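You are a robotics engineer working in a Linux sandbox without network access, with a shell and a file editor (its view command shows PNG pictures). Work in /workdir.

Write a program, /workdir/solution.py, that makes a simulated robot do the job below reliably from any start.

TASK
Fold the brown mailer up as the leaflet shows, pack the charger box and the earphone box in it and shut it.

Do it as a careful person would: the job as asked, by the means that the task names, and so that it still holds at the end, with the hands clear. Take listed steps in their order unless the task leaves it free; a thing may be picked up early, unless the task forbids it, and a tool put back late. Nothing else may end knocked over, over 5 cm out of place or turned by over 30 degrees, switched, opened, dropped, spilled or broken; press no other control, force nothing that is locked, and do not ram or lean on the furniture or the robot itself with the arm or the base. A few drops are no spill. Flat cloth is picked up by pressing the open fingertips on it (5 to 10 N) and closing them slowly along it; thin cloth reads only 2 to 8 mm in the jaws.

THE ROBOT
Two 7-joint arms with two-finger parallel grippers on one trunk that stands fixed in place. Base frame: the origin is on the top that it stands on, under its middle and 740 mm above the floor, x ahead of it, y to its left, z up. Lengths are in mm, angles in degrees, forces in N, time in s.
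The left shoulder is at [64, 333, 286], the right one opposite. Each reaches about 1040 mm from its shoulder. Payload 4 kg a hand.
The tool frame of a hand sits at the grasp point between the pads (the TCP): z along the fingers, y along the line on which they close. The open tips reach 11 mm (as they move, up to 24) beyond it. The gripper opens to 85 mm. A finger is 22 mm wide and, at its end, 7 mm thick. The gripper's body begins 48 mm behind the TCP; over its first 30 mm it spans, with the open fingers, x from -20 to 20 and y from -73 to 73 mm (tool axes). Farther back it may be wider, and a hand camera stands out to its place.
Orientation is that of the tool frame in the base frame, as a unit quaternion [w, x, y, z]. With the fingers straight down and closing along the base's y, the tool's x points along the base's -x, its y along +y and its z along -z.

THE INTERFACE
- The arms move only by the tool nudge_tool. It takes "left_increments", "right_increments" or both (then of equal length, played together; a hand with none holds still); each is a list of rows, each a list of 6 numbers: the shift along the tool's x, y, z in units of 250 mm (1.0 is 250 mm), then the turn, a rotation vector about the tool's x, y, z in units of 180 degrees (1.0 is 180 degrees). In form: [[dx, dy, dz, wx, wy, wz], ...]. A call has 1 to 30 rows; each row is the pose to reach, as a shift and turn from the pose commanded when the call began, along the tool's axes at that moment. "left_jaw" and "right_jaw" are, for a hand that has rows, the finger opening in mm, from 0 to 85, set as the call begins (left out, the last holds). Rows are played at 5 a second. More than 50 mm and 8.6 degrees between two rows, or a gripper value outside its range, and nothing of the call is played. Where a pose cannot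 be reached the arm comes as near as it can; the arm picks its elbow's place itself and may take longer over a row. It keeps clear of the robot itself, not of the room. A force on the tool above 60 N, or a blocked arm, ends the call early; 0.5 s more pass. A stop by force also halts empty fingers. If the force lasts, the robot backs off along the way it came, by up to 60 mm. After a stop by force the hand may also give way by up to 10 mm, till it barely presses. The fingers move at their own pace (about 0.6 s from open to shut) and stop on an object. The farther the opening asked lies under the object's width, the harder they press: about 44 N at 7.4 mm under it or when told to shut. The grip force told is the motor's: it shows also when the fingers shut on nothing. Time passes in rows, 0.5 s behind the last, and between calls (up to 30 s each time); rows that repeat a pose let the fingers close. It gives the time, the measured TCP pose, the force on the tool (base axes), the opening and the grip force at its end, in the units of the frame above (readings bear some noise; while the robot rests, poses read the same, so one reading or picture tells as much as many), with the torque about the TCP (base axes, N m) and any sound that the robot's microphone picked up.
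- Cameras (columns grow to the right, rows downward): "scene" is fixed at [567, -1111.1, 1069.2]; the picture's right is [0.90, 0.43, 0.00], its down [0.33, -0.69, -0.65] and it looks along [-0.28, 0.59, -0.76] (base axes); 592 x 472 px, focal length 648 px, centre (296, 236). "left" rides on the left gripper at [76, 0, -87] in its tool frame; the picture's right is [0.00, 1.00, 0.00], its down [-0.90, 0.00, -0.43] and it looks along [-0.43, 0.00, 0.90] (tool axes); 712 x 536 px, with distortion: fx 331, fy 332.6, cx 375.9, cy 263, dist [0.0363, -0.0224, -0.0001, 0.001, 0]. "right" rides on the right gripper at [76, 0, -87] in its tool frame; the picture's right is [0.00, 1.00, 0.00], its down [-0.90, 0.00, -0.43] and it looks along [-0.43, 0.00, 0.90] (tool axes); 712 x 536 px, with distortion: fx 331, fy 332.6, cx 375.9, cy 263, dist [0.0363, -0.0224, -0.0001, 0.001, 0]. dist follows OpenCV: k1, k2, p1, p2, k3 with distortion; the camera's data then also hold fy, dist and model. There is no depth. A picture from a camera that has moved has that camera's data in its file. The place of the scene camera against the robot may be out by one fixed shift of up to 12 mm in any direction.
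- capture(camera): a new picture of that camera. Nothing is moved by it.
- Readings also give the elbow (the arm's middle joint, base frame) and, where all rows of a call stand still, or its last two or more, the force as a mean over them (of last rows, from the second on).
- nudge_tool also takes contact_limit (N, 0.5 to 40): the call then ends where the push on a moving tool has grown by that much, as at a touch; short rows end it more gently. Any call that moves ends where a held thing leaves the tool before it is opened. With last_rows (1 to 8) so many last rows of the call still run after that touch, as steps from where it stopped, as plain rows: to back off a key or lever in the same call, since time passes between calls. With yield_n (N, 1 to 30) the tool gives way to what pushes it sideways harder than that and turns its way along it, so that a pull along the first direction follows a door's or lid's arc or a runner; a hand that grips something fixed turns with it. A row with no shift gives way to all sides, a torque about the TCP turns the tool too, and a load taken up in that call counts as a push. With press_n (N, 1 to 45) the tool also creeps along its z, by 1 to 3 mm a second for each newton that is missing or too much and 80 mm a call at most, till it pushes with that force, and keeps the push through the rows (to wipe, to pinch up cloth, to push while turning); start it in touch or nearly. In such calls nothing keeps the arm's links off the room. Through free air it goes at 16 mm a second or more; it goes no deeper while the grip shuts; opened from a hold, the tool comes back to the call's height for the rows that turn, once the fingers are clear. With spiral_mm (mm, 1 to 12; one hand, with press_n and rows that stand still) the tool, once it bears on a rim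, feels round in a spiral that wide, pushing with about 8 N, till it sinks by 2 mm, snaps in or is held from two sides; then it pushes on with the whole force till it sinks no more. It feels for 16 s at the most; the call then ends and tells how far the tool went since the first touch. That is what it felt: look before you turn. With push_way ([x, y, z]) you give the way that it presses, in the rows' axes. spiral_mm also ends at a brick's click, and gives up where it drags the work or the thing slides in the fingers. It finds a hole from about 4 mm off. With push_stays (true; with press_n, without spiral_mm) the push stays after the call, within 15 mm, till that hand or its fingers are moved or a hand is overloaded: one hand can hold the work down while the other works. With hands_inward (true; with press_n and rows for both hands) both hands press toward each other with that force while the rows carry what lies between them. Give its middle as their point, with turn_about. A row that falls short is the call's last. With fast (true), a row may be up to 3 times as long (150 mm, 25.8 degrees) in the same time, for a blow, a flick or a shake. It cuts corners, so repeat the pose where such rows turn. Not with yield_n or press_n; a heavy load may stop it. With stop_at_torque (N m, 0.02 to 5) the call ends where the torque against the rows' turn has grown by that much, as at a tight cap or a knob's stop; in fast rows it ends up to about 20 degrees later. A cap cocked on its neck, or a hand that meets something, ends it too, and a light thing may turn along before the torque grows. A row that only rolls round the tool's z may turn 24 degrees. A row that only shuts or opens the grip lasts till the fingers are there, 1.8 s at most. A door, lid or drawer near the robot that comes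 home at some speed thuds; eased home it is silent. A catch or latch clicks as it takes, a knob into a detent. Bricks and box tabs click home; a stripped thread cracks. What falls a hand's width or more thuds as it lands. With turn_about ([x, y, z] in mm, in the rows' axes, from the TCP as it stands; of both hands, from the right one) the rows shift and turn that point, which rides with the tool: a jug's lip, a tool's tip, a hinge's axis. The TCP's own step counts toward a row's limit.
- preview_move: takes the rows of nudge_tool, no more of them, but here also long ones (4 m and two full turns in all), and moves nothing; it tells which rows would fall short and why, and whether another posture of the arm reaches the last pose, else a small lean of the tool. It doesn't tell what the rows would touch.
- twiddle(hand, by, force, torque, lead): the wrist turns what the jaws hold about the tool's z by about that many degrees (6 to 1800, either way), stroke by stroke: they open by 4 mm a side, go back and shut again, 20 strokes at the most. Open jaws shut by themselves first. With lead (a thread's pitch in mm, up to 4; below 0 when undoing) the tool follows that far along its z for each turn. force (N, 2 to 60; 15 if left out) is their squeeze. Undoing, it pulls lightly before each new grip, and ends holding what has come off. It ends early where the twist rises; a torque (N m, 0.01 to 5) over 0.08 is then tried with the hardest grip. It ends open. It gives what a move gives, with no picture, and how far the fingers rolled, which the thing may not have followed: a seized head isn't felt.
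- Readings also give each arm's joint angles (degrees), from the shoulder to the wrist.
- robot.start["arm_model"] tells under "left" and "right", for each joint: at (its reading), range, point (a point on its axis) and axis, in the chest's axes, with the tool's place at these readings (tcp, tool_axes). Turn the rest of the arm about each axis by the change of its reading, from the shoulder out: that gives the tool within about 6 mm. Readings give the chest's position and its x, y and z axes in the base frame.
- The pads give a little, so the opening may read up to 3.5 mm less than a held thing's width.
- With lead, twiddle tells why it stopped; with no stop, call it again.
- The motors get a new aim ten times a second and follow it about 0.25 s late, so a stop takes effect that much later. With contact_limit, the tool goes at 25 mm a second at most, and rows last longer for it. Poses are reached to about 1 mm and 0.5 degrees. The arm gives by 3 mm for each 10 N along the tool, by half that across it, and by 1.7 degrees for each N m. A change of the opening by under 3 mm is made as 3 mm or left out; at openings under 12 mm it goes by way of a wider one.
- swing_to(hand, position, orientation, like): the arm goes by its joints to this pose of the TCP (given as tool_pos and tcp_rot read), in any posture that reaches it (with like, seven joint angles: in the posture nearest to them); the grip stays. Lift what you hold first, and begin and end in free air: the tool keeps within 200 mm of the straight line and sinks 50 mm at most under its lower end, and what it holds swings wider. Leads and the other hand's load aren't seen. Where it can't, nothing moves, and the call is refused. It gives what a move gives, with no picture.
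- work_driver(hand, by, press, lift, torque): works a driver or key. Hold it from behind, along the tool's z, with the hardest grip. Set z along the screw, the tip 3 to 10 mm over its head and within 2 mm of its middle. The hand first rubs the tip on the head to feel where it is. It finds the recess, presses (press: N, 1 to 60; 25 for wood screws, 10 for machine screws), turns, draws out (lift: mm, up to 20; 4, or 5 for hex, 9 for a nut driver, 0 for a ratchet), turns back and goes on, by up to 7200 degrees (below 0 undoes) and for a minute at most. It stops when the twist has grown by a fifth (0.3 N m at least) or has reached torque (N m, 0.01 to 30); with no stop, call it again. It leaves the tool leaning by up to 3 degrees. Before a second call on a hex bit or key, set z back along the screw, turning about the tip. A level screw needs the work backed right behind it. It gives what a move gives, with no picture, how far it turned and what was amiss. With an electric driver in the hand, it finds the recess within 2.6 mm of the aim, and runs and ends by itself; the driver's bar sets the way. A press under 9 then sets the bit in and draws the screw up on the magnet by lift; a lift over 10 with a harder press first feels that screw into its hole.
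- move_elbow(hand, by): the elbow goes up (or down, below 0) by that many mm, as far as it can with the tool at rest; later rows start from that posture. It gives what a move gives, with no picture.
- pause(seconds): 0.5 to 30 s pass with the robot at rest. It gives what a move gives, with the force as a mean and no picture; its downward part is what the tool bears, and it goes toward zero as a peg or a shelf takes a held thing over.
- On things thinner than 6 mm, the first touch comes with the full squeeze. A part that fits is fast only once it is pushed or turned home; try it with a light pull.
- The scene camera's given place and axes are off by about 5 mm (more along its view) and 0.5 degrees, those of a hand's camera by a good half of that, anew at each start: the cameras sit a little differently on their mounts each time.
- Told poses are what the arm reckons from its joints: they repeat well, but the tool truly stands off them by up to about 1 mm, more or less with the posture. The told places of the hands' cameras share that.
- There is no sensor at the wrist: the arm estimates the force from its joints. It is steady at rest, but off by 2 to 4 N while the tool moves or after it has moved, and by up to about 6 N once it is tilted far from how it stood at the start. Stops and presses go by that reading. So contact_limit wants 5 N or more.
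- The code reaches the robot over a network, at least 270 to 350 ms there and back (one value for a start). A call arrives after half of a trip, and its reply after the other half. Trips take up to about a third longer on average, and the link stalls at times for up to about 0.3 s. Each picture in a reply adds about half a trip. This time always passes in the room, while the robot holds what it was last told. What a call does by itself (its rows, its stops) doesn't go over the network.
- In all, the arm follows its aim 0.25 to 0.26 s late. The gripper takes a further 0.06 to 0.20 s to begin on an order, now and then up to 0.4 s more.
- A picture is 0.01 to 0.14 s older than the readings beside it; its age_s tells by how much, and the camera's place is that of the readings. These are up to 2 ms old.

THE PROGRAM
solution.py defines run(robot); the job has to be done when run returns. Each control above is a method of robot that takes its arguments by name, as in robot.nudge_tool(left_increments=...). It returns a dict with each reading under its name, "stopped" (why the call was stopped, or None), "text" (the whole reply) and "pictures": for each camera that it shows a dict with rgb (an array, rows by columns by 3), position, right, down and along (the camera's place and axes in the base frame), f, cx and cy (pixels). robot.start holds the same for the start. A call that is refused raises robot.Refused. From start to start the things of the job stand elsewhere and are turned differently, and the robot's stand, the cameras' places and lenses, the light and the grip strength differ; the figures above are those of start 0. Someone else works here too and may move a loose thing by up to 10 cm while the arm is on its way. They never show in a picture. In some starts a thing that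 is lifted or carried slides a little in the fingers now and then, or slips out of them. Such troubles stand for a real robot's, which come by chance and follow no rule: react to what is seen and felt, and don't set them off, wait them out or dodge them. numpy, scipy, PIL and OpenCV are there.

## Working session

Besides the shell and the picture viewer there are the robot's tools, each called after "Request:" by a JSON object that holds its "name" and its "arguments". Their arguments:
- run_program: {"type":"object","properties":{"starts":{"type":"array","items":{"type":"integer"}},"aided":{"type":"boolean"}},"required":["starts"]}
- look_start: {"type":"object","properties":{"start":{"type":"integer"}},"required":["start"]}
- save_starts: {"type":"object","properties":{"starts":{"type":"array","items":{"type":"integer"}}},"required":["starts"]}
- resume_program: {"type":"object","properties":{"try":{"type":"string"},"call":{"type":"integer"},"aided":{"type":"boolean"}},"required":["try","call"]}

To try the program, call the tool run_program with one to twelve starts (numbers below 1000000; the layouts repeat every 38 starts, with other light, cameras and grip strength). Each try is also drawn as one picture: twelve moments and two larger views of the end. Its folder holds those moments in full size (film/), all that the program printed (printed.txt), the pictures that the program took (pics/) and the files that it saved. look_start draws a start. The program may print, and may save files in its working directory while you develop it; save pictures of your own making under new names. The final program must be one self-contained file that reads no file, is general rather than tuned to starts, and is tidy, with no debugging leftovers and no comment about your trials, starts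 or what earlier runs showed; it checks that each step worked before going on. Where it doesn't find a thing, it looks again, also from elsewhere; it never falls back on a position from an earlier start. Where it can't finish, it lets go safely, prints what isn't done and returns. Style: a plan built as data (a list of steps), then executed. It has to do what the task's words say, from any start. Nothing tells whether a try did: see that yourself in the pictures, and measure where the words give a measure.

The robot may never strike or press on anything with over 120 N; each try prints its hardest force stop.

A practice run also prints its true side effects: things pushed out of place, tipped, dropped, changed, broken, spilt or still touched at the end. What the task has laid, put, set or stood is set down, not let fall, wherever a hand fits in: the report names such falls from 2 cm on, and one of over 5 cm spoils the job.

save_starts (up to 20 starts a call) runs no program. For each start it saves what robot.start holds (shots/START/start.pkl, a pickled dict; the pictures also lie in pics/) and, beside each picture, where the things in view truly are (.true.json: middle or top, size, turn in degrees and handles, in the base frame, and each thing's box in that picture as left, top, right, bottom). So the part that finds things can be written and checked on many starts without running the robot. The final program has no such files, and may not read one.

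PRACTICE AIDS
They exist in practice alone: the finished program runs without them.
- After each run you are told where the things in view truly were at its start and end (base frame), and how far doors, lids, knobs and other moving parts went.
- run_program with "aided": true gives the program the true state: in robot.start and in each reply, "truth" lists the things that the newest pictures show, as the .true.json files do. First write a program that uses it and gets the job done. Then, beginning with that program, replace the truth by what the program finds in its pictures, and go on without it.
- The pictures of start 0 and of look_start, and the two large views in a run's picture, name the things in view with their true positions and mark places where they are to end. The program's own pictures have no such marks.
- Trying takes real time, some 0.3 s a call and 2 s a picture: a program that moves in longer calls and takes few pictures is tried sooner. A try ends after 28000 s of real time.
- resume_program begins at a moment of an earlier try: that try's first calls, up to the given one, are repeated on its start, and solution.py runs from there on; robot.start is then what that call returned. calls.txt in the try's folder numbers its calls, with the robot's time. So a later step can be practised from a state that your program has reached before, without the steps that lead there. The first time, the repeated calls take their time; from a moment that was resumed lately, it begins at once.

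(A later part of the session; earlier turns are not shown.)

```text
truly, at the start (base frame, mm): brown mailer middle [256.0, -310.0, 2.0], turned -117.0 degrees; charger box middle [102.0, 70.0, 10.0], turned -137.0 degrees; brown mailer inside top [259.0, -311.0, 3.0], turned -117.0 degrees; earphone box middle [551.0, -562.0, 9.0], turned 72.0 degrees; mailer leaflet middle [455.0, -26.0, 133.0], turned -42.0 degrees; brown mailer left inner wall middle [346.0, -132.0, 2.0], turned to 0.0 degrees (shut 90.0, open 0.0); brown mailer right lid wing middle [362.0, -487.0, 2.0], turned to 0.0 degrees (shut 90.0, open 0.0); brown mailer tuck flap middle [485.0, -426.0, 2.0], turned to -0.0 degrees (shut 90.0, open 0.0); brown mailer left wall top middle [330.0, -163.0, 2.0], turned to 0.0 degrees (shut 90.0, open 0.0); brown mailer lid middle [411.0, -389.0, 2.0], turned to -0.0 degrees (shut 90.0, open 0.0); brown mailer left outer wall middle [315.0, -194.0, 2.0], turned to -0.0 degrees (shut 90.0, open 0.0); brown mailer right back ear middle [279.0, -456.0, 2.0], turned to 0.0 degrees (shut 90.0, open 0.0); brown mailer left front ear middle [233.0, -164.0, 2.0], turned to -0.0 degrees (shut 90.0, open 0.0); brown mailer back wall middle [335.0, -350.0, 2.0], turned to -0.0 degrees (shut 90.0, open 0.0); brown mailer left back ear middle [387.0, -242.0, 2.0], turned to 0.0 degrees (shut 90.0, open 0.0); brown mailer left lid wing middle [462.0, -290.0, 2.0], turned to 0.0 degrees (shut 90.0, open 0.0)
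truly, at the end (base frame, mm): brown mailer middle [389.0, -317.0, 2.0], turned 89.0 degrees; brown mailer left wall top middle [386.0, -412.0, 64.0], turned to 93.4 degrees (shut 90.0, open 0.0); mailer leaflet middle [455.0, -26.0, 133.0], turned -42.0 degrees; brown mailer left outer wall middle [386.0, -416.0, 33.0], turned to 89.6 degrees (shut 90.0, open 0.0); brown mailer left lid wing middle [385.0, -404.0, 39.0], turned to 91.0 degrees (shut 90.0, open 0.0); brown mailer left inner wall middle [386.0, -408.0, 33.0], turned to 85.9 degrees (shut 90.0, open 0.0); brown mailer back wall middle [333.0, -316.0, 33.0], turned to 90.9 degrees (shut 90.0, open 0.0); brown mailer lid middle [388.0, -317.0, 62.0], turned to 91.5 degrees (shut 90.0, open 0.0); brown mailer right wall top middle [391.0, -222.0, 64.0], turned to 92.7 degrees (shut 90.0, open 0.0); brown mailer right back ear middle [360.0, -221.0, 31.0], turned to 89.5 degrees (shut 90.0, open 0.0); brown mailer right outer wall middle [391.0, -219.0, 33.0], turned to 89.6 degrees (shut 90.0, open 0.0); brown mailer right inner wall middle [391.0, -226.0, 33.0], turned to 86.7 degrees (shut 90.0, open 0.0); brown mailer tuck flap middle [442.0, -319.0, 32.0], turned to 88.1 degrees (shut 90.0, open 0.0); brown mailer front wall middle [446.0, -319.0, 33.0], turned to 89.3 degrees (shut 90.0, open 0.0)
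truly, parts that move: brown mailer left inner wall turns from 90 (shut) to 0 (open) degrees: 0 at the start, 0 to 109 on the way, 85.9 at the end; brown mailer right lid wing turns from 90 (shut) to 0 (open) degrees: 0 at the start, 0 to 154.4 on the way, 90.5 at the end; brown mailer tuck flap turns from 90 (shut) to 0 (open) degrees: -0 at the start, -0 to 109.8 on the way, 88.1 at the end; brown mailer left wall top turns from 90 (shut) to 0 (open) degrees: 0 at the start, -1.2 to 99 on the way, 93.4 at the end; brown mailer lid turns from 90 (shut) to 0 (open) degrees: -0 at the start, -3.1 to 91.5 on the way, 91.5 at the end; brown mailer left outer wall turns from 90 (shut) to 0 (open) degrees: -0 at the start, -0.1 to 90.4 on the way, 89.6 at the end; brown mailer right back ear turns from 90 (shut) to 0 (open) degrees: 0 at the start, -55 to 157.4 on the way, 89.5 at the end; brown mailer left front ear turns from 90 (shut) to 0 (open) degrees: -0 at the start, -21.9 to 157.1 on the way, 89.5 at the end
The mailer is folded, packed and shut.

start 177: the program ran to its end; ended at 1279 s after 504 calls; force stops 0; side effects: none; picture: runs/052_start177/film.png
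truly, at the start (base frame, mm): brown mailer middle [168.0, 194.0, 2.0], turned 88.0 degrees; charger box middle [17.0, -159.0, 10.0], turned -29.0 degrees; brown mailer inside top [164.0, 194.0, 3.0], turned 88.0 degrees; earphone box middle [184.0, 546.0, 9.0], turned 113.0 degrees; brown mailer left front ear middle [252.0, 72.0, 2.0], turned to -0.0 degrees (shut 90.0, open 0.0); brown mailer front wall middle [256.0, 191.0, 2.0], turned to 0.0 degrees (shut 90.0, open 0.0); brown mailer left wall top middle [164.0, 29.0, 2.0], turned to 0.0 degrees (shut 90.0, open 0.0); brown mailer left outer wall middle [165.0, 64.0, 2.0], turned to -0.0 degrees (shut 90.0, open 0.0); brown mailer left inner wall middle [163.0, -5.0, 2.0], turned to 0.0 degrees (shut 90.0, open 0.0); brown mailer right front ear middle [258.0, 311.0, 2.0], turned to -0.0 degrees (shut 90.0, open 0.0); brown mailer left back ear middle [78.0, 76.0, 2.0], turned to 0.0 degrees (shut 90.0, open 0.0)
truly, at the end (base frame, mm): brown mailer middle [209.0, -23.0, 2.0], turned 15.0 degrees; brown mailer right wall top middle [301.0, 1.0, 64.0], turned to 92.3 degrees (shut 90.0, open 0.0); brown mailer lid middle [209.0, -23.0, 62.0], turned to 91.4 degrees (shut 90.0, open 0.0); brown mailer right lid wing middle [293.0, 0.0, 39.0], turned to 91.5 degrees (shut 90.0, open 0.0); brown mailer right front ear middle [309.0, -30.0, 32.0], turned to 89.5 degrees (shut 90.0, open 0.0); brown mailer right inner wall middle [298.0, 0.0, 33.0], turned to 87.0 degrees (shut 90.0, open 0.0); brown mailer right outer wall middle [305.0, 2.0, 33.0], turned to 89.6 degrees (shut 90.0, open 0.0); brown mailer right back ear middle [293.0, 31.0, 31.0], turned to 89.5 degrees (shut 90.0, open 0.0); brown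 mailer front wall middle [224.0, -78.0, 33.0], turned to 89.4 degrees (shut 90.0, open 0.0); brown mailer tuck flap middle [223.0, -75.0, 32.0], turned to 88.1 degrees (shut 90.0, open 0.0); brown mailer back wall middle [195.0, 31.0, 33.0], turned to 91.0 degrees (shut 90.0, open 0.0); brown mailer left wall top middle [117.0, -47.0, 64.0], turned to 93.1 degrees (shut 90.0, open 0.0); brown mailer left lid wing middle [125.0, -44.0, 39.0], turned to 90.4 degrees (shut 90.0, open 0.0); brown mailer left inner wall middle [121.0, -46.0, 33.0], turned to 86.3 degrees (shut 90.0, open 0.0); brown mailer left outer wall middle [114.0, -48.0, 33.0], turned to 89.6 degrees (shut 90.0, open 0.0)
truly, parts that move: brown mailer left front ear turns from 90 (shut) to 0 (open) degrees: -0 at the start, -43.7 to 155.2 on the way, 89.5 at the end; brown mailer front wall turns from 90 (shut) to 0 (open) degrees: 0 at the start, 0 to 150.7 on the way, 89.4 at the end; brown mailer left wall top turns from 90 (shut) to 0 (open) degrees: 0 at the start, 0 to 98.8 on the way, 93.1 at the end; brown mailer left outer wall turns from 90 (shut) to 0 (open) degrees: -0 at the start, -0 to 90.4 on the way, 89.6 at the end; brown mailer left inner wall turns from 90 (shut) to 0 (open) degrees: 0 at the start, 0 to 105.2 on the way, 86.3 at the end; brown mailer right front ear turns from 90 (shut) to 0 (open) degrees: -0 at the start, -43.7 to 153.6 on the way, 89.5 at the end; brown mailer left back ear turns from 90 (shut) to 0 (open) degrees: 0 at the start, -59.6 to 158 on the way, 89.5 at the end; brown mailer right inner wall turns from 90 (shut) to 0 (open) degrees: 0 at the start, 0 to 109.7 on the way, 87 at the end
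The mailer is folded, packed and shut.

start 178: the program ran to its end; ended at 1108 s after 457 calls; force stops 0; side effects: none; picture: runs/052_start178/film.png
truly, at the start (base frame, mm): brown mailer middle [244.0, -176.0, 2.0], turned 60.0 degrees; charger box middle [295.0, -483.0, 10.0], turned -36.0 degrees; brown mailer inside top [240.0, -174.0, 3.0], turned 60.0 degrees; earphone box middle [129.0, 209.0, 9.0], turned -77.0 degrees; brown mailer right inner wall middle [345.0, -5.0, 2.0], turned to 0.0 degrees (shut 90.0, open 0.0); brown mailer right wall top middle [327.0, -34.0, 2.0], turned to 0.0 degrees (shut 90.0, open 0.0); brown mailer right outer wall middle [310.0, -64.0, 2.0], turned to -0.0 degrees (shut 90.0, open 0.0); brown mailer right front ear middle [379.0, -117.0, 2.0], turned to -0.0 degrees (shut 90.0, open 0.0); brown mailer right back ear middle [230.0, -29.0, 2.0], turned to 0.0 degrees (shut 90.0, open 0.0); brown mailer front wall middle [319.0, -221.0, 2.0], turned to 0.0 degrees (shut 90.0, open 0.0); brown mailer right lid wing middle [149.0, 7.0, 2.0], turned to 0.0 degrees (shut 90.0, open 0.0); brown mailer back wall middle [168.0, -132.0, 2.0], turned to -0.0 degrees (shut 90.0, open 0.0); brown mailer lid middle [93.0, -88.0, 2.0], turned to -0.0 degrees (shut 90.0, open 0.0); brown mailer left front ear middle [258.0, -324.0, 2.0], turned to -0.0 degrees (shut 90.0, open 0.0); brown mailer left outer wall middle [178.0, -289.0, 2.0], turned to -0.0 degrees (shut 90.0, open 0.0); brown mailer left back ear middle [108.0, -236.0, 2.0], turned to 0.0 degrees (shut 90.0, open 0.0)
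truly, at the end (base frame, mm): brown mailer middle [287.0, -349.0, 2.0], turned 15.0 degrees; brown mailer left wall top middle [195.0, -374.0, 64.0], turned to 93.2 degrees (shut 90.0, open 0.0); brown mailer left front ear middle [203.0, -405.0, 32.0], turned to 89.5 degrees (shut 90.0, open 0.0); brown mailer left lid wing middle [203.0, -371.0, 39.0], turned to 92.1 degrees (shut 90.0, open 0.0); brown mailer left outer wall middle [191.0, -375.0, 33.0], turned to 89.6 degrees (shut 90.0, open 0.0); brown mailer left inner wall middle [198.0, -373.0, 33.0], turned to 86.1 degrees (shut 90.0, open 0.0); brown mailer front wall middle [301.0, -404.0, 33.0], turned to 89.5 degrees (shut 90.0, open 0.0); brown mailer tuck flap middle [301.0, -401.0, 32.0], turned to 88.1 degrees (shut 90.0, open 0.0); brown mailer lid middle [286.0, -349.0, 62.0], turned to 91.5 degrees (shut 90.0, open 0.0); brown mailer back wall middle [272.0, -295.0, 33.0], turned to 90.9 degrees (shut 90.0, open 0.0); brown mailer right wall top middle [378.0, -325.0, 64.0], turned to 92.9 degrees (shut 90.0, open 0.0); brown mailer right lid wing middle [370.0, -326.0, 39.0], turned to 91.6 degrees (shut 90.0, open 0.0); brown mailer right inner wall middle [375.0, -326.0, 33.0], turned to 86.5 degrees (shut 90.0, open 0.0); brown mailer right outer wall middle [382.0, -324.0, 33.0], turned to 89.6 degrees (shut 90.0, open 0.0); brown mailer right back ear middle [370.0, -295.0, 31.0], turned to 89.5 degrees (shut 90.0, open 0.0)
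truly, parts that move: brown mailer right inner wall turns from 90 (shut) to 0 (open) degrees: 0 at the start, 0 to 109.8 on the way, 86.5 at the end; brown mailer right wall top turns from 90 (shut) to 0 (open) degrees: 0 at the start, 0 to 98.6 on the way, 92.9 at the end; brown mailer right outer wall turns from 90 (shut) to 0 (open) degrees: -0 at the start, -1.7 to 90.4 on the way, 89.6 at the end; brown mailer right front ear turns from 90 (shut) to 0 (open) degrees: -0 at the start, -53.3 to 157.4 on the way, 89.5 at the end; brown mailer right back ear turns from 90 (shut) to 0 (open) degrees: 0 at the start, -47.7 to 153.5 on the way, 89.5 at the end; brown mailer front wall turns from 90 (shut) to 0 (open) degrees: 0 at the start, 0 to 153.4 on the way, 89.5 at the end; brown mailer right lid wing turns from 90 (shut) to 0 (open) degrees: 0 at the start, 0 to 154.1 on the way, 91.6 at the end; brown mailer back wall turns from 90 (shut) to 0 (open) degrees: -0 at the start, -0.1 to 152.9 on the way, 90.9 at the end
The mailer is folded, packed and shut.

start 179: the program ran to its end; ended at 1201 s after 513 calls; force stops 0; side effects: none; picture: runs/052_start179/film.png
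truly, at the start (base frame, mm): brown mailer middle [251.0, -406.0, 2.0], turned -9.0 degrees; charger box middle [119.0, -106.0, 10.0], turned -69.0 degrees; brown mailer inside top [252.0, -402.0, 3.0], turned -9.0 degrees; earphone box middle [576.0, -573.0, 9.0], turned 38.0 degrees; mailer leaflet middle [571.0, -150.0, 133.0], turned -44.0 degrees; brown mailer right front ear middle [357.0, -509.0, 2.0], turned to -0.0 degrees (shut 90.0, open 0.0); brown mailer right wall top middle [414.0, -430.0, 2.0], turned to 0.0 degrees (shut 90.0, open 0.0); brown mailer right inner wall middle [448.0, -435.0, 2.0], turned to 0.0 degrees (shut 90.0, open 0.0); brown mailer right outer wall middle [380.0, -425.0, 2.0], turned to -0.0 degrees (shut 90.0, open 0.0); brown mailer front wall middle [238.0, -493.0, 2.0], turned to 0.0 degrees (shut 90.0, open 0.0); brown mailer tuck flap middle [289.0, -151.0, 2.0], turned to -0.0 degrees (shut 90.0, open 0.0); brown mailer right lid wing middle [386.0, -249.0, 2.0], turned to 0.0 degrees (shut 90.0, open 0.0); brown mailer right back ear middle [383.0, -338.0, 2.0], turned to 0.0 degrees (shut 90.0, open 0.0); brown mailer lid middle [277.0, -233.0, 2.0], turned to -0.0 degrees (shut 90.0, open 0.0); brown mailer back wall middle [264.0, -319.0, 2.0], turned to -0.0 degrees (shut 90.0, open 0.0); brown mailer left front ear middle [120.0, -474.0, 2.0], turned to -0.0 degrees (shut 90.0, open 0.0)
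truly, at the end (base frame, mm): brown mailer middle [348.0, -149.0, 2.0], turned 140.0 degrees; brown mailer right wall top middle [274.0, -88.0, 64.0], turned to 93.2 degrees (shut 90.0, open 0.0); brown mailer right front ear middle [295.0, -64.0, 32.0], turned to 89.5 degrees (shut 90.0, open 0.0); brown mailer right outer wall middle [272.0, -86.0, 33.0], turned to 89.6 degrees (shut 90.0, open 0.0); brown mailer right lid wing middle [280.0, -94.0, 39.0], turned to 89.7 degrees (shut 90.0, open 0.0); brown mailer right inner wall middle [277.0, -90.0, 33.0], turned to 86.1 degrees (shut 90.0, open 0.0); brown mailer front wall middle [384.0, -105.0, 33.0], turned to 89.4 degrees (shut 90.0, open 0.0); brown mailer tuck flap middle [382.0, -108.0, 32.0], turned to 88.1 degrees (shut 90.0, open 0.0); brown mailer lid middle [347.0, -149.0, 62.0], turned to 91.5 degrees (shut 90.0, open 0.0); brown mailer left wall top middle [421.0, -210.0, 64.0], turned to 93.0 degrees (shut 90.0, open 0.0); brown mailer back wall middle [312.0, -192.0, 33.0], turned to 90.9 degrees (shut 90.0, open 0.0); brown mailer left lid wing middle [413.0, -205.0, 39.0], turned to 91.6 degrees (shut 90.0, open 0.0); brown mailer left outer wall middle [423.0, -212.0, 33.0], turned to 89.6 degrees (shut 90.0, open 0.0); brown mailer left inner wall middle [418.0, -207.0, 33.0], turned to 86.4 degrees (shut 90.0, open 0.0)
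truly, parts that move: brown mailer right front ear turns from 90 (shut) to 0 (open) degrees: -0 at the start, -31.3 to 155.1 on the way, 89.5 at the end; brown mailer right wall top turns from 90 (shut) to 0 (open) degrees: 0 at the start, 0 to 99.2 on the way, 93.2 at the end; brown mailer right inner wall turns from 90 (shut) to 0 (open) degrees: 0 at the start, 0 to 109.9 on the way, 86.1 at the end; brown mailer right outer wall turns from 90 (shut) to 0 (open) degrees: -0 at the start, -0 to 90.4 on the way, 89.6 at the end; brown mailer front wall turns from 90 (shut) to 0 (open) degrees: 0 at the start, 0 to 147.8 on the way, 89.4 at the end; brown mailer tuck flap turns from 90 (shut) to 0 (open) degrees: -0 at the start, -0 to 116.9 on the way, 88.1 at the end; brown mailer right lid wing turns from 90 (shut) to 0 (open) degrees: 0 at the start, 0 to 155 on the way, 89.7 at the end; brown mailer right back ear turns from 90 (shut) to 0 (open) degrees: 0 at the start, -62.2 to 151.3 on the way, 89.5 at the end
The mailer is folded, packed and shut.

start 180: the program ran to its end; ended at 1136 s after 476 calls; force stops 0; side effects: none; picture: runs/052_start180/film.png
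truly, at the start (base frame, mm): brown mailer middle [252.0, 456.0, 2.0], turned -158.0 degrees; charger box middle [513.0, 698.0, 10.0], turned 25.0 degrees; brown mailer inside top [254.0, 452.0, 3.0], turned -158.0 degrees; earphone box middle [99.0, 165.0, 9.0], turned -177.0 degrees; mailer leaflet middle [462.0, 71.0, 133.0], turned -144.0 degrees; brown mailer left inner wall middle [437.0, 530.0, 2.0], turned to 0.0 degrees (shut 90.0, open 0.0); brown mailer left wall top middle [405.0, 517.0, 2.0], turned to 0.0 degrees (shut 90.0, open 0.0); brown mailer left front ear middle [331.0, 581.0, 2.0], turned to -0.0 degrees (shut 90.0, open 0.0); brown mailer left outer wall middle [373.0, 504.0, 2.0], turned to -0.0 degrees (shut 90.0, open 0.0); brown mailer tuck flap middle [348.0, 217.0, 2.0], turned to -0.0 degrees (shut 90.0, open 0.0); brown mailer left back ear middle [396.0, 420.0, 2.0], turned to 0.0 degrees (shut 90.0, open 0.0); brown mailer front wall middle [219.0, 537.0, 2.0], turned to 0.0 degrees (shut 90.0, open 0.0); brown mailer lid middle [317.0, 294.0, 2.0], turned to -0.0 degrees (shut 90.0, open 0.0); brown mailer right lid wing middle [215.0, 252.0, 2.0], turned to 0.0 degrees (shut 90.0, open 0.0); brown mailer left lid wing middle [419.0, 335.0, 2.0], turned to 0.0 degrees (shut 90.0, open 0.0); brown mailer back wall middle [285.0, 374.0, 2.0], turned to -0.0 degrees (shut 90.0, open 0.0)
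truly, at the end (base frame, mm): brown mailer middle [220.0, 178.0, 2.0], turned -45.0 degrees; brown mailer lid middle [220.0, 179.0, 62.0], turned to 91.5 degrees (shut 90.0, open 0.0); brown mailer right wall top middle [287.0, 110.0, 64.0], turned to 92.5 degrees (shut 90.0, open 0.0); brown mailer right lid wing middle [281.0, 117.0, 39.0], turned to 90.7 degrees (shut 90.0, open 0.0); brown mailer right inner wall middle [284.0, 113.0, 33.0], turned to 86.8 degrees (shut 90.0, open 0.0); brown mailer right outer wall middle [289.0, 108.0, 33.0], turned to 89.6 degrees (shut 90.0, open 0.0); brown mailer back wall middle [259.0, 217.0, 33.0], turned to 90.9 degrees (shut 90.0, open 0.0); brown mailer right front ear middle [264.0, 88.0, 32.0], turned to 89.5 degrees (shut 90.0, open 0.0); brown mailer left wall top middle [153.0, 246.0, 64.0], turned to 92.9 degrees (shut 90.0, open 0.0); brown mailer tuck flap middle [181.0, 140.0, 32.0], turned to 88.1 degrees (shut 90.0, open 0.0); brown mailer front wall middle [179.0, 138.0, 33.0], turned to 89.5 degrees (shut 90.0, open 0.0); brown mailer left lid wing middle [159.0, 241.0, 39.0], turned to 89.6 degrees (shut 90.0, open 0.0); brown mailer left inner wall middle [155.0, 243.0, 33.0], turned to 86.4 degrees (shut 90.0, open 0.0); brown mailer left outer wall middle [150.0, 248.0, 33.0], turned to 89.6 degrees (shut 90.0, open 0.0); brown mailer left front ear middle [130.0, 224.0, 32.0], turned to 89.5 degrees (shut 90.0, open 0.0); mailer leaflet middle [462.0, 71.0, 133.0], turned -144.0 degrees
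truly, parts that move: brown mailer left inner wall turns from 90 (shut) to 0 (open) degrees: 0 at the start, 0 to 109.4 on the way, 86.4 at the end; brown mailer left wall top turns from 90 (shut) to 0 (open) degrees: 0 at the start, -1.1 to 99.1 on the way, 92.9 at the end; brown mailer left front ear turns from 90 (shut) to 0 (open) degrees: -0 at the start, -27.9 to 155.3 on the way, 89.5 at the end; brown mailer left outer wall turns from 90 (shut) to 0 (open) degrees: -0 at the start, -0.1 to 90.1 on the way, 89.6 at the end; brown mailer tuck flap turns from 90 (shut) to 0 (open) degrees: -0 at the start, -0 to 116.1 on the way, 88.1 at the end; brown mailer left back ear turns from 90 (shut) to 0 (open) degrees: 0 at the start, -46.5 to 155.3 on the way, 89.5 at the end; brown mailer front wall turns from 90 (shut) to 0 (open) degrees: 0 at the start, 0 to 146.4 on the way, 89.5 at the end; brown mailer lid turns from 90 (shut) to 0 (open) degrees: -0 at the start, -2.8 to 91.5 on the way, 91.5 at the end
The mailer is folded, packed and shut.

start 182: the program ran to its end; ended at 1097 s after 454 calls; force stops 0; side effects: none; picture: runs/052_start182/film.png
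truly, at the start (base frame, mm): brown mailer middle [218.0, -23.0, 2.0], turned 101.0 degrees; charger box middle [233.0, -390.0, 10.0], turned -38.0 degrees; earphone box middle [69.0, 160.0, 9.0], turned 177.0 degrees; brown mailer right front ear middle [281.0, 110.0, 2.0], turned to -0.0 degrees (shut 90.0, open 0.0); brown mailer front wall middle [304.0, -7.0, 2.0], turned to 0.0 degrees (shut 90.0, open 0.0); brown mailer left front ear middle [325.0, -125.0, 2.0], turned to -0.0 degrees (shut 90.0, open 0.0); brown mailer right outer wall middle [194.0, 104.0, 2.0], turned to -0.0 degrees (shut 90.0, open 0.0); brown mailer left inner wall middle [255.0, -219.0, 2.0], turned to 0.0 degrees (shut 90.0, open 0.0); brown mailer left wall top middle [248.0, -185.0, 2.0], turned to 0.0 degrees (shut 90.0, open 0.0); brown mailer left outer wall middle [242.0, -151.0, 2.0], turned to -0.0 degrees (shut 90.0, open 0.0)
truly, at the end (base frame, mm): brown mailer middle [248.0, -148.0, 2.0], turned 14.0 degrees; brown mailer right wall top middle [340.0, -125.0, 64.0], turned to 93.6 degrees (shut 90.0, open 0.0); brown mailer lid middle [248.0, -148.0, 62.0], turned to 91.5 degrees (shut 90.0, open 0.0); brown mailer right lid wing middle [332.0, -126.0, 39.0], turned to 90.4 degrees (shut 90.0, open 0.0); brown mailer right front ear middle [348.0, -155.0, 32.0], turned to 89.5 degrees (shut 90.0, open 0.0); brown mailer right inner wall middle [336.0, -126.0, 33.0], turned to 85.8 degrees (shut 90.0, open 0.0); brown mailer right outer wall middle [343.0, -124.0, 33.0], turned to 89.6 degrees (shut 90.0, open 0.0); brown mailer right back ear middle [332.0, -95.0, 31.0], turned to 89.5 degrees (shut 90.0, open 0.0); brown mailer front wall middle [262.0, -203.0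, 33.0], turned to 89.4 degrees (shut 90.0, open 0.0); brown mailer tuck flap middle [261.0, -200.0, 32.0], turned to 88.1 degrees (shut 90.0, open 0.0); brown mailer back wall middle [234.0, -94.0, 33.0], turned to 90.9 degrees (shut 90.0, open 0.0); brown mailer left wall top middle [156.0, -172.0, 64.0], turned to 93.2 degrees (shut 90.0, open 0.0); brown mailer left lid wing middle [163.0, -169.0, 39.0], turned to 89.7 degrees (shut 90.0, open 0.0); brown mailer left inner wall middle [159.0, -171.0, 33.0], turned to 86.2 degrees (shut 90.0, open 0.0); brown mailer left outer wall middle [152.0, -173.0, 33.0], turned to 89.6 degrees (shut 90.0, open 0.0)
truly, parts that move: brown mailer right front ear turns from 90 (shut) to 0 (open) degrees: -0 at the start, -51.7 to 155.8 on the way, 89.5 at the end; brown mailer front wall turns from 90 (shut) to 0 (open) degrees: 0 at the start, 0 to 152.9 on the way, 89.4 at the end; brown mailer left front ear turns from 90 (shut) to 0 (open) degrees: -0 at the start, -51.7 to 156 on the way, 89.5 at the end; brown mailer right outer wall turns from 90 (shut) to 0 (open) degrees: -0 at the start, -1.9 to 90.5 on the way, 89.6 at the end; brown mailer left inner wall turns from 90 (shut) to 0 (open) degrees: 0 at the start, 0 to 109.2 on the way, 86.2 at the end; brown mailer left wall top turns from 90 (shut) to 0 (open) degrees: 0 at the start, -1 to 98.9 on the way, 93.2 at the end; brown mailer left outer wall turns from 90 (shut) to 0 (open) degrees: -0 at the start, -0.1 to 90.4 on the way, 89.6 at the end; brown mailer right wall top turns from 90 (shut) to 0 (open) degrees: 0 at the start, 0 to 98.6 on the way, 93.6 at the end
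The mailer is folded, packed and shut.

start 183: the program ran to its end; ended at 1132 s after 449 calls; force stops 0; side effects: none; picture: runs/052_start183/film.png
truly, at the start (base frame, mm): brown mailer middle [259.0, 207.0, 2.0], turned 101.0 degrees; charger box middle [84.0, -185.0, 10.0], turned -50.0 degrees; brown mailer inside top [255.0, 207.0, 3.0], turned 101.0 degrees; earphone box middle [236.0, 593.0, 9.0], turned -47.0 degrees; brown mailer left inner wall middle [298.0, 12.0, 2.0], turned to 0.0 degrees (shut 90.0, open 0.0); brown mailer left front ear middle [367.0, 107.0, 2.0], turned to -0.0 degrees (shut 90.0, open 0.0); brown mailer left wall top middle [291.0, 46.0, 2.0], turned to 0.0 degrees (shut 90.0, open 0.0); brown mailer left outer wall middle [284.0, 80.0, 2.0], turned to -0.0 degrees (shut 90.0, open 0.0); brown mailer left back ear middle [197.0, 73.0, 2.0], turned to 0.0 degrees (shut 90.0, open 0.0); brown mailer front wall middle [345.0, 225.0, 2.0], turned to 0.0 degrees (shut 90.0, open 0.0); brown mailer back wall middle [172.0, 190.0, 2.0], turned to -0.0 degrees (shut 90.0, open 0.0); brown mailer left lid wing middle [109.0, 65.0, 2.0], turned to 0.0 degrees (shut 90.0, open 0.0); brown mailer right front ear middle [320.0, 342.0, 2.0], turned to -0.0 degrees (shut 90.0, open 0.0); brown mailer right inner wall middle [220.0, 403.0, 2.0], turned to 0.0 degrees (shut 90.0, open 0.0); brown mailer right wall top middle [226.0, 369.0, 2.0], turned to 0.0 degrees (shut 90.0, open 0.0); brown mailer lid middle [88.0, 173.0, 2.0], turned to -0.0 degrees (shut 90.0, open 0.0)
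truly, at the end (base frame, mm): brown mailer middle [248.0, -145.0, 2.0], turned 15.0 degrees; brown mailer front wall middle [263.0, -200.0, 33.0], turned to 89.5 degrees (shut 90.0, open 0.0); brown mailer tuck flap middle [262.0, -197.0, 32.0], turned to 88.1 degrees (shut 90.0, open 0.0); brown mailer back wall middle [233.0, -91.0, 33.0], turned to 90.9 degrees (shut 90.0, open 0.0); brown mailer right back ear middle [331.0, -90.0, 31.0], turned to 89.5 degrees (shut 90.0, open 0.0); brown mailer right wall top middle [339.0, -120.0, 64.0], turned to 94.0 degrees (shut 90.0, open 0.0); brown mailer lid middle [247.0, -145.0, 62.0], turned to 91.5 degrees (shut 90.0, open 0.0); brown mailer left wall top middle [156.0, -171.0, 64.0], turned to 93.4 degrees (shut 90.0, open 0.0); brown mailer right lid wing middle [330.0, -121.0, 39.0], turned to 92.3 degrees (shut 90.0, open 0.0); brown mailer right outer wall middle [343.0, -119.0, 33.0], turned to 89.6 degrees (shut 90.0, open 0.0); brown mailer right inner wall middle [336.0, -121.0, 33.0], turned to 85.3 degrees (shut 90.0, open 0.0); brown mailer left lid wing middle [163.0, -167.0, 39.0], turned to 90.2 degrees (shut 90.0, open 0.0); brown mailer left inner wall middle [160.0, -170.0, 33.0], turned to 85.9 degrees (shut 90.0, open 0.0); brown mailer left outer wall middle [153.0, -172.0, 33.0], turned to 89.6 degrees (shut 90.0, open 0.0)
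truly, parts that move: brown mailer left inner wall turns from 90 (shut) to 0 (open) degrees: 0 at the start, 0 to 108.9 on the way, 85.9 at the end; brown mailer left front ear turns from 90 (shut) to 0 (open) degrees: -0 at the start, -44.6 to 155.9 on the way, 89.5 at the end; brown mailer left wall top turns from 90 (shut) to 0 (open) degrees: 0 at the start, -1 to 99 on the way, 93.4 at the end; brown mailer left outer wall turns from 90 (shut) to 0 (open) degrees: -0 at the start, -0 to 90.4 on the way, 89.6 at the end; brown mailer left back ear turns from 90 (shut) to 0 (open) degrees: 0 at the start, -45.1 to 157.8 on the way, 89.5 at the end; brown mailer front wall turns from 90 (shut) to 0 (open) degrees: 0 at the start, 0 to 151 on the way, 89.5 at the end; brown mailer back wall turns from 90 (shut) to 0 (open) degrees: -0 at the start, -0.1 to 152.2 on the way, 90.9 at the end; brown mailer left lid wing turns from 90 (shut) to 0 (open) degrees: 0 at the start, -1.4 to 155.1 on the way, 90.2 at the end
The mailer is folded, packed and shut.
```

```bash
cd /workdir; ls runs | tail -15; sed -n '/== shut/,$p' runs/052_start172/log.txt | cut -c1-240
```

```text
051_start167
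051_start168
051_start169
051_start170
051_start171
052_start172
052_start173
052_start174
052_start176
052_start177
052_start178
052_start179
052_start180
052_start182
052_start183
== shut
   at call 420
   drag right [  0.  -56.5  26.    0.   24.    0.   34. ] [ 240. -200.   30.]
  #421 957s nudge L6 g0.0 l[0 1 0] r[0 -2 0] M272,-320,2 y90 t0 B=89 F=89 Lfe=89 Lid=-1 Lt=93 Lw=90 Rfe=89 Ri=85 Ro=89 Rt=94 Rw=92 T=43   lag[-1.4  0.2  1.2]
  #422 961s nudge R14 g33.9 l[0 1 0] r[1 -2 0] M272,-320,2 y90 t0 B=89 F=89 Lfe=89 Lid=-1 Lt=93 Lw=90 Rfe=89 Ri=85 Ro=89 Rt=94 Rw=92 T=43  
  #423 963s nudge R5 g33.9 l[0 1 0] r[0 -1 0] M272,-320,2 y90 t0 B=89 F=89 Lbe=89 Lfe=89 Li=85 Lid=-1 Lo=89 Lt=93 Rfe=89 Ri=85 Ro=89 Rt=94  
  #424 964s nudge R1 g2.8 l[0 1 0] r[1 -1 0] M270,-320,2 y90 t0 B=89 F=90 Lbe=89 Lfe=89 Li=85 Lid=-1 Lo=89 Lt=93 Rfe=89 Ri=85 Ro=89 Rt=94  
  #425 967s nudge R11 g2.8 l[0 1 0] r[0 -2 -1] M241,-200,2 y30 t0 B=89 F=90 Lbe=89 Lfe=89 Li=85 Lo=89 Lt=93 Rfe=89 Ri=85 Ro=89 Rt=94  
   see [426, 427] 0.1s 0.78 n198 lead99 err [-2.4  0.2  0.3] 
 room 26.4 right hold [50.  69.6 42.  90.  32.9 19.   0. ] way [ 40.   57.4 193.8   0.    0.    8.   60. ]
  #428 970s nudge R1 g33.9 l[0 1 0] r[0 -1 0] M241,-200,2 y30 t0 B=89 F=90 Lbe=89 Lfe=89 Li=85 Lo=89 Lt=93 Rfe=89 Ri=85 Ro=89 Rt=94  
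  #429 972s nudge R6 g33.9 l[0 1 0] r[0 -1 -1] M241,-200,2 y30 t0 B=89 F=90 Lfe=89 Lt=93 Lw=90 Rfe=89 Ri=85 Ro=89 Rt=94 Rw=92 T=43  
  #430 976s nudge L18 g0.0 l[0 1 0] r[0 -1 -1] M241,-200,2 y30 t0 B=89 F=90 Lfe=89 Lt=93 Lw=90 Rfe=89 Ri=85 Ro=89 Rt=94 Rw=92 T=43  
  #431 978s nudge L6 g0.0 l[0 1 0] r[0 -1 0] M241,-200,2 y30 t0 B=89 F=90 Lfe=89 Lt=93 Lw=90 Rfe=89 Ri=85 Ro=89 Rt=94 Rw=92 T=43  
  #432 982s nudge R13 g59.9 l[0 1 0] r[0 -1 -1] M241,-200,2 y30 t0 B=89 F=90 Lbe=89 Li=85 Lw=90 Rfe=89 Ri=85 Ro=89 Rt=94 Rw=92 T=43   lag[ 0.9 -0.9  1.1]
   see [433, 434, 435] 0.2s 0.78 n497 lead99 err [-1.3 -0.7  0.1] Rbe 84/89
 work
  #436 985s nudge R3 g59.9 l[0 1 0] r[-1 -1 0] M241,-200,2 y30 t0 B=89 F=90 Li=85 Lt=93 Lw=90 Rbe=89 Ri=85 Ro=89 Rt=94 Rw=92 T=43  
  #437 990s nudge R21 g60.5 l[0 2 -1] r[1 -2 2] M238,-197,2 y31 t0 B=91 F=90 Li=85 Lid=53 Lt=93 Lw=90 Rbe=89 Ri=85 Ro=89 Rt=94 Rw=92 T=115   lag[ 0.4  1.  -1.2]
  #438 994s nudge R13 g75.9 l[0 0 0] r[-13 10 44] M256,-225,2 y30 t0 B=91 F=86 Li=85 Lid=59 Lo=89 Lt=93 Lw=90 Rbe=89 Ri=85 Ro=89 Rt=94 Rw=92 T=100   lag[  3.3  -6.6 -16.6]
   short 17.3
  #439 995s nudge R9 g59.9 l[0 0 0] r[0 0 0] M257,-229,2 y30 t0 B=91 F=89 Li=85 Lid=62 Lo=89 Lt=93 Lw=90 Rbe=89 Ri=85 Ro=89 Rt=94 Rw=92 T=104 stopped in row 4 (right hand): the held thing left the tool; the commanded pose is now the measure
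  #440 997s nudge R6 g59.9 l[0 0 0] r[0 0 -1] M257,-229,2 y30 t0 B=91 F=89 Li=85 Lid=62 Lo=89 Lt=93 Lw=90 Rbe=89 Ri=85 Ro=89 Rt=94 Rw=92 T=104  
HALT the card didn't give way
  #441 999s nudge L6 g0.0 l[1 0 0] r[0 0 -1] M257,-229,2 y30 t0 B=91 F=89 Li=85 Lid=62 Lo=89 Lt=93 Lw=90 Rbe=89 Ri=85 Ro=89 Rt=94 Rw=92 T=104  
  #442 1001s nudge R3 g59.9 l[1 1 0] r[0 -1 0] M257,-229,2 y30 t0 B=91 F=89 Li=85 Lid=62 Lo=89 Lt=93 Lw=90 Rbe=89 Ri=85 Ro=89 Rt=94 Rw=92 T=104  
   view right [ 274.4 -231.5  228.4   30.    14.7   -0.1   60. ]
   see [443, 444] 3.6s 0.71 n467 lead4 err [-1.3  0.2 -0.4] Rbe 84/89
  #445 1009s nudge R13 g59.9 l[1 0 0] r[0 -1 0] M257,-229,2 y30 t0 B=91 F=89 Li=85 Lid=62 Lo=89 Lt=93 Lw=90 Rbe=89 Rfe=89 Ri=85 Ro=89 Rt=94 Rw=92 T=104  
   view right [ 301.  -212.9  188.1  -59.9   30.2    0.4   60. ]
   see [443, 444, 446] 0.9s 0.67 n774 lead17 err [-1.5  0.3 -0.4] Rbe 84/89 T 86/104 Lid 89/62
  #447 1014s nudge L15 g0.0 l[0 0 -1] r[0 -1 0] M257,-229,2 y30 t0 B=91 F=89 Li=85 Lid=62 Lo=89 Lt=93 Lw=90 Rbe=89 Rfe=89 Ri=85 Ro=89 Rt=94 Rw=92 T=104  
  #448 1017s nudge R8 g59.9 l[0 0 0] r[0 0 0] M257,-229,2 y30 t0 B=91 F=89 Li=85 Lid=62 Lo=89 Lt=93 Lw=90 Rbe=89 Rfe=89 Ri=85 Ro=89 Rt=94 Rw=92 T=104   lag[0.5 1.3 0.8]
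END {'mailer': array([ 257., -229.,   30.]), 'folds': {'floor': 0.0, 'front wall': 89.2, 'back wall': 91.1, 'lid': 62.2, 'flap': 104.8, 'left front ear': 89.5, 'left back ear': 89.5, 'left wing': 90.6, 'left outer wall': 89.6, 'left wall to
```

```bash
cd /workdir; for r in runs/052_*; do echo $r; grep -c HALT $r/log.txt; grep HALT $r/log.txt | cut -c1-200; grep '^END' $r/log.txt | cut -c1-260; done
```

```text
runs/052_start172
2
HALT the right hand didn't get hold of the earphone box
HALT the card didn't give way
END {'mailer': array([ 257., -229.,   30.]), 'folds': {'floor': 0.0, 'front wall': 89.2, 'back wall': 91.1, 'lid': 62.2, 'flap': 104.8, 'left front ear': 89.5, 'left back ear': 89.5, 'left wing': 90.6, 'left outer wall': 89.6, 'left wall top': 93.4, 'left inne
runs/052_start173
0
END {'mailer': array([ 341., -180.,  136.]), 'folds': {'floor': 0.0, 'front wall': 89.5, 'back wall': 90.9, 'lid': 91.5, 'flap': 88.1, 'left front ear': 89.5, 'left back ear': 89.5, 'left wing': 92.2, 'left outer wall': 89.6, 'left wall top': 90.4, 'left inner
runs/052_start174
1
HALT the left hand didn't get through: the left hand couldn't reach that far
END {'mailer': array([ 396., -316.,   89.]), 'folds': {'floor': 0.0, 'front wall': 89.5, 'back wall': 90.9, 'lid': 91.5, 'flap': 88.1, 'left front ear': 89.5, 'left back ear': 89.5, 'left wing': 91.0, 'left outer wall': 89.6, 'left wall top': 93.2, 'left inner
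runs/052_start176
0
END {'mailer': array([ 389., -317.,   89.]), 'folds': {'floor': 0.0, 'front wall': 89.3, 'back wall': 90.9, 'lid': 91.5, 'flap': 88.1, 'left front ear': 89.5, 'left back ear': 89.5, 'left wing': 91.0, 'left outer wall': 89.6, 'left wall top': 93.4, 'left inner
runs/052_start177
2
HALT the earphone box has been moved
HALT the right hand didn't get hold of the charger box
END {'mailer': array([209., -23.,  15.]), 'folds': {'floor': 0.0, 'front wall': 89.4, 'back wall': 91.0, 'lid': 91.4, 'flap': 88.1, 'left front ear': 89.5, 'left back ear': 89.5, 'left wing': 90.4, 'left outer wall': 89.6, 'left wall top': 93.1, 'left inner wa
runs/052_start178
0
END {'mailer': array([ 287., -349.,   15.]), 'folds': {'floor': 0.0, 'front wall': 89.5, 'back wall': 90.9, 'lid': 91.5, 'flap': 88.1, 'left front ear': 89.5, 'left back ear': 89.5, 'left wing': 92.1, 'left outer wall': 89.6, 'left wall top': 93.2, 'left inner
runs/052_start179
3
HALT the card didn't give way
HALT the card didn't give way
HALT the card didn't give way
END {'mailer': array([ 348., -149.,  140.]), 'folds': {'floor': 0.0, 'front wall': 89.4, 'back wall': 90.9, 'lid': 91.5, 'flap': 88.1, 'left front ear': 89.5, 'left back ear': 89.5, 'left wing': 91.6, 'left outer wall': 89.6, 'left wall top': 93.0, 'left inner
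runs/052_start180
1
HALT the right hand didn't get hold of the earphone box
END {'mailer': array([220., 178., -45.]), 'folds': {'floor': 0.0, 'front wall': 89.5, 'back wall': 90.9, 'lid': 91.5, 'flap': 88.1, 'left front ear': 89.5, 'left back ear': 89.5, 'left wing': 89.6, 'left outer wall': 89.6, 'left wall top': 92.9, 'left inner wa
runs/052_start182
0
END {'mailer': array([ 248., -148.,   14.]), 'folds': {'floor': 0.0, 'front wall': 89.4, 'back wall': 90.9, 'lid': 91.5, 'flap': 88.1, 'left front ear': 89.5, 'left back ear': 89.5, 'left wing': 89.7, 'left outer wall': 89.6, 'left wall top': 93.2, 'left inner
runs/052_start183
1
HALT the charger box has slid in the fingers
END {'mailer': array([ 248., -145.,   15.]), 'folds': {'floor': 0.0, 'front wall': 89.5, 'back wall': 90.9, 'lid': 91.5, 'flap': 88.1, 'left front ear': 89.5, 'left back ear': 89.5, 'left wing': 90.2, 'left outer wall': 89.6, 'left wall top': 93.4, 'left inner
```

```bash
cd /workdir; grep -n "def \|^class " src/p3_steps.py src/p6_job.py | cut -c1-170
```

```text
src/p3_steps.py:7:class Stroke:
src/p3_steps.py:19:    def __post_init__(self):
src/p3_steps.py:24:class Fold:
src/p3_steps.py:39:    def prepare(self, before):
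src/p3_steps.py:74:    def rooms(self, scene, places):
src/p3_steps.py:85:def samples_of(paths):
src/p3_steps.py:97:def pinches(holds):
src/p3_steps.py:101:def backs(holds):
src/p3_steps.py:105:def holding_gap(balls, holds, folds, names):
src/p3_steps.py:115:def drawn_back(poses, by):
src/p3_steps.py:122:def holds_at(spots, leans=None, opening=HOLD_OPENING):
src/p3_steps.py:130:def grips_on(name, spots, leans):
src/p3_steps.py:137:def holds_in_tray(s):
src/p3_steps.py:142:def tilted(hold, angle):
src/p3_steps.py:148:def pressing(hand, hold, depth):
src/p3_steps.py:155:class Blade:
src/p3_steps.py:162:    def at(self, out, z, lean=0.0):
src/p3_steps.py:172:    def on(self, angle, radius, lean=0.0):
src/p3_steps.py:177:def underside(angle, radius):
src/p3_steps.py:182:def blades(origins, outward, alongs=(-20, 0, 20)):
src/p3_steps.py:187:def pick_up(name, blade, length, force):
src/p3_steps.py:198:def crease(name, blade, length, force, most, dwell, lean):
src/p3_steps.py:211:def crease_step(name, length, force, spots, most, dwell, rest, goal, held):
src/p3_steps.py:220:def flap_step():
src/p3_steps.py:225:def front_step():
src/p3_steps.py:232:def holds_on_sides():
src/p3_steps.py:240:def raise_step(folds=FLAT):
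src/p3_steps.py:244:        def grip(angle, jaw=0.0):
src/p3_steps.py:258:def back_step():
src/p3_steps.py:279:def touching(poses, spots, ways):
src/p3_steps.py:286:def swing_step(name, radius, height, dwell, goal, spare):
src/p3_steps.py:312:def ear_step(side, end):
src/p3_steps.py:317:def wing_step(side):
src/p3_steps.py:322:class Roller:
src/p3_steps.py:328:    def shut(self, *path):
src/p3_steps.py:335:    def astride(self, *path):
src/p3_steps.py:341:    def upright(self):
src/p3_steps.py:346:        def by_wing(*path):
src/p3_steps.py:354:    def crease(self, lean):
src/p3_steps.py:365:    def lock(self):
src/p3_steps.py:379:def side_steps(side):
src/p3_steps.py:393:def shortfall(opening):
src/p3_steps.py:398:def backstops():
src/p3_steps.py:406:def on_lid(lid, radius):
src/p3_steps.py:412:def shut_step(folds=FLAT):
src/p3_steps.py:450:def load_of(name, grip):
src/p3_steps.py:457:class Pack:
src/p3_steps.py:463:    def __init__(self, name, u, aside=None):
src/p3_steps.py:466:    def strokes(self, grip):
src/p3_steps.py:482:    def prepare(self, before):
src/p3_steps.py:488:    def in_tray(self, scene, places):
src/p3_steps.py:495:    def rooms(self, scene, places):
src/p3_steps.py:503:def make_plan(scene):
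src/p6_job.py:10:class Hands:
src/p6_job.py:13:    def __init__(self, robot):
src/p6_job.py:19:    def holds(self, hand):
src/p6_job.py:22:    def body(self, hand):
src/p6_job.py:25:    def route(self, hand, goal, load=None, wanted=None):
src/p6_job.py:29:    def follow(self, hand, route):
src/p6_job.py:40:    def make_room(self, hand, poses, always=False):
src/p6_job.py:57:    def travel(self, hand, goal, load=None):
src/p6_job.py:68:    def at(self, poses):
src/p6_job.py:71:    def way_in(self, hold):
src/p6_job.py:83:    def press(self, hand, force, touch=None):
src/p6_job.py:98:    def take_hold(self, hand, hold):
src/p6_job.py:119:    def let_go(self):
src/p6_job.py:127:    def by_anchor(self, hold, poses):
src/p6_job.py:131:    def drag(self, hand, grip, places):
src/p6_job.py:142:    def shove(self, stroke):
src/p6_job.py:160:    def lift_edge(self, hand, stroke):
src/p6_job.py:171:    def make_up(self, hand, keys):
src/p6_job.py:185:    def strike(self, hand, strokes):
src/p6_job.py:220:class Watch(Hands):
src/p6_job.py:223:    def __init__(self, robot):
src/p6_job.py:227:    def look(self, *cameras):
src/p6_job.py:230:    def free_hand(self, point):
src/p6_job.py:233:    def view_from(self, hand, targets, unlike=()):
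src/p6_job.py:247:    def card_marks(self, names=PANELS):
src/p6_job.py:252:    def look_round(self):
src/p6_job.py:275:    def survey(self):
src/p6_job.py:294:    def see_mailer(self, views, guesses=({},)):
src/p6_job.py:313:    def confirm(self, views, tolerance):
src/p6_job.py:320:    def inspect(self, hand, names=(), guesses=({},)):
src/p6_job.py:333:    def spot_box(self, views, name, centre, reach):
src/p6_job.py:337:        def allowed(places):
src/p6_job.py:348:    def spot_packed(self, views, name):
src/p6_job.py:355:    def seek_box(self, name, near):
src/p6_job.py:375:class Job(Watch):
src/p6_job.py:378:    def __init__(self, robot):
src/p6_job.py:384:    def grip_box(self, hand, name, grip):
src/p6_job.py:410:    def has_box(self):
src/p6_job.py:415:    def carry(self, goal):
src/p6_job.py:433:    def set_down(self, place):
src/p6_job.py:443:    def put_back(self):
src/p6_job.py:447:    def can_carry(self, hand, name, taken, grip, goal):
src/p6_job.py:455:    def park(self, name, choices):
src/p6_job.py:467:    def clear(self, ground, steps):
src/p6_job.py:476:    def make_ready(self, step, later):
src/p6_job.py:505:    def fold(self, step):
src/p6_job.py:523:    def check(self, step, hand):
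src/p6_job.py:530:    def choose_grip(self, step):
src/p6_job.py:549:    def pack(self, step):
src/p6_job.py:570:    def recover(self, step):
src/p6_job.py:583:    def reached(self, step):
src/p6_job.py:591:    def renewed(self, step):
src/p6_job.py:600:    def carry_out(self, step, later):
src/p6_job.py:619:    def withdraw(self):
src/p6_job.py:627:    def step_back(self, hand):
src/p6_job.py:632:def run(robot):
```

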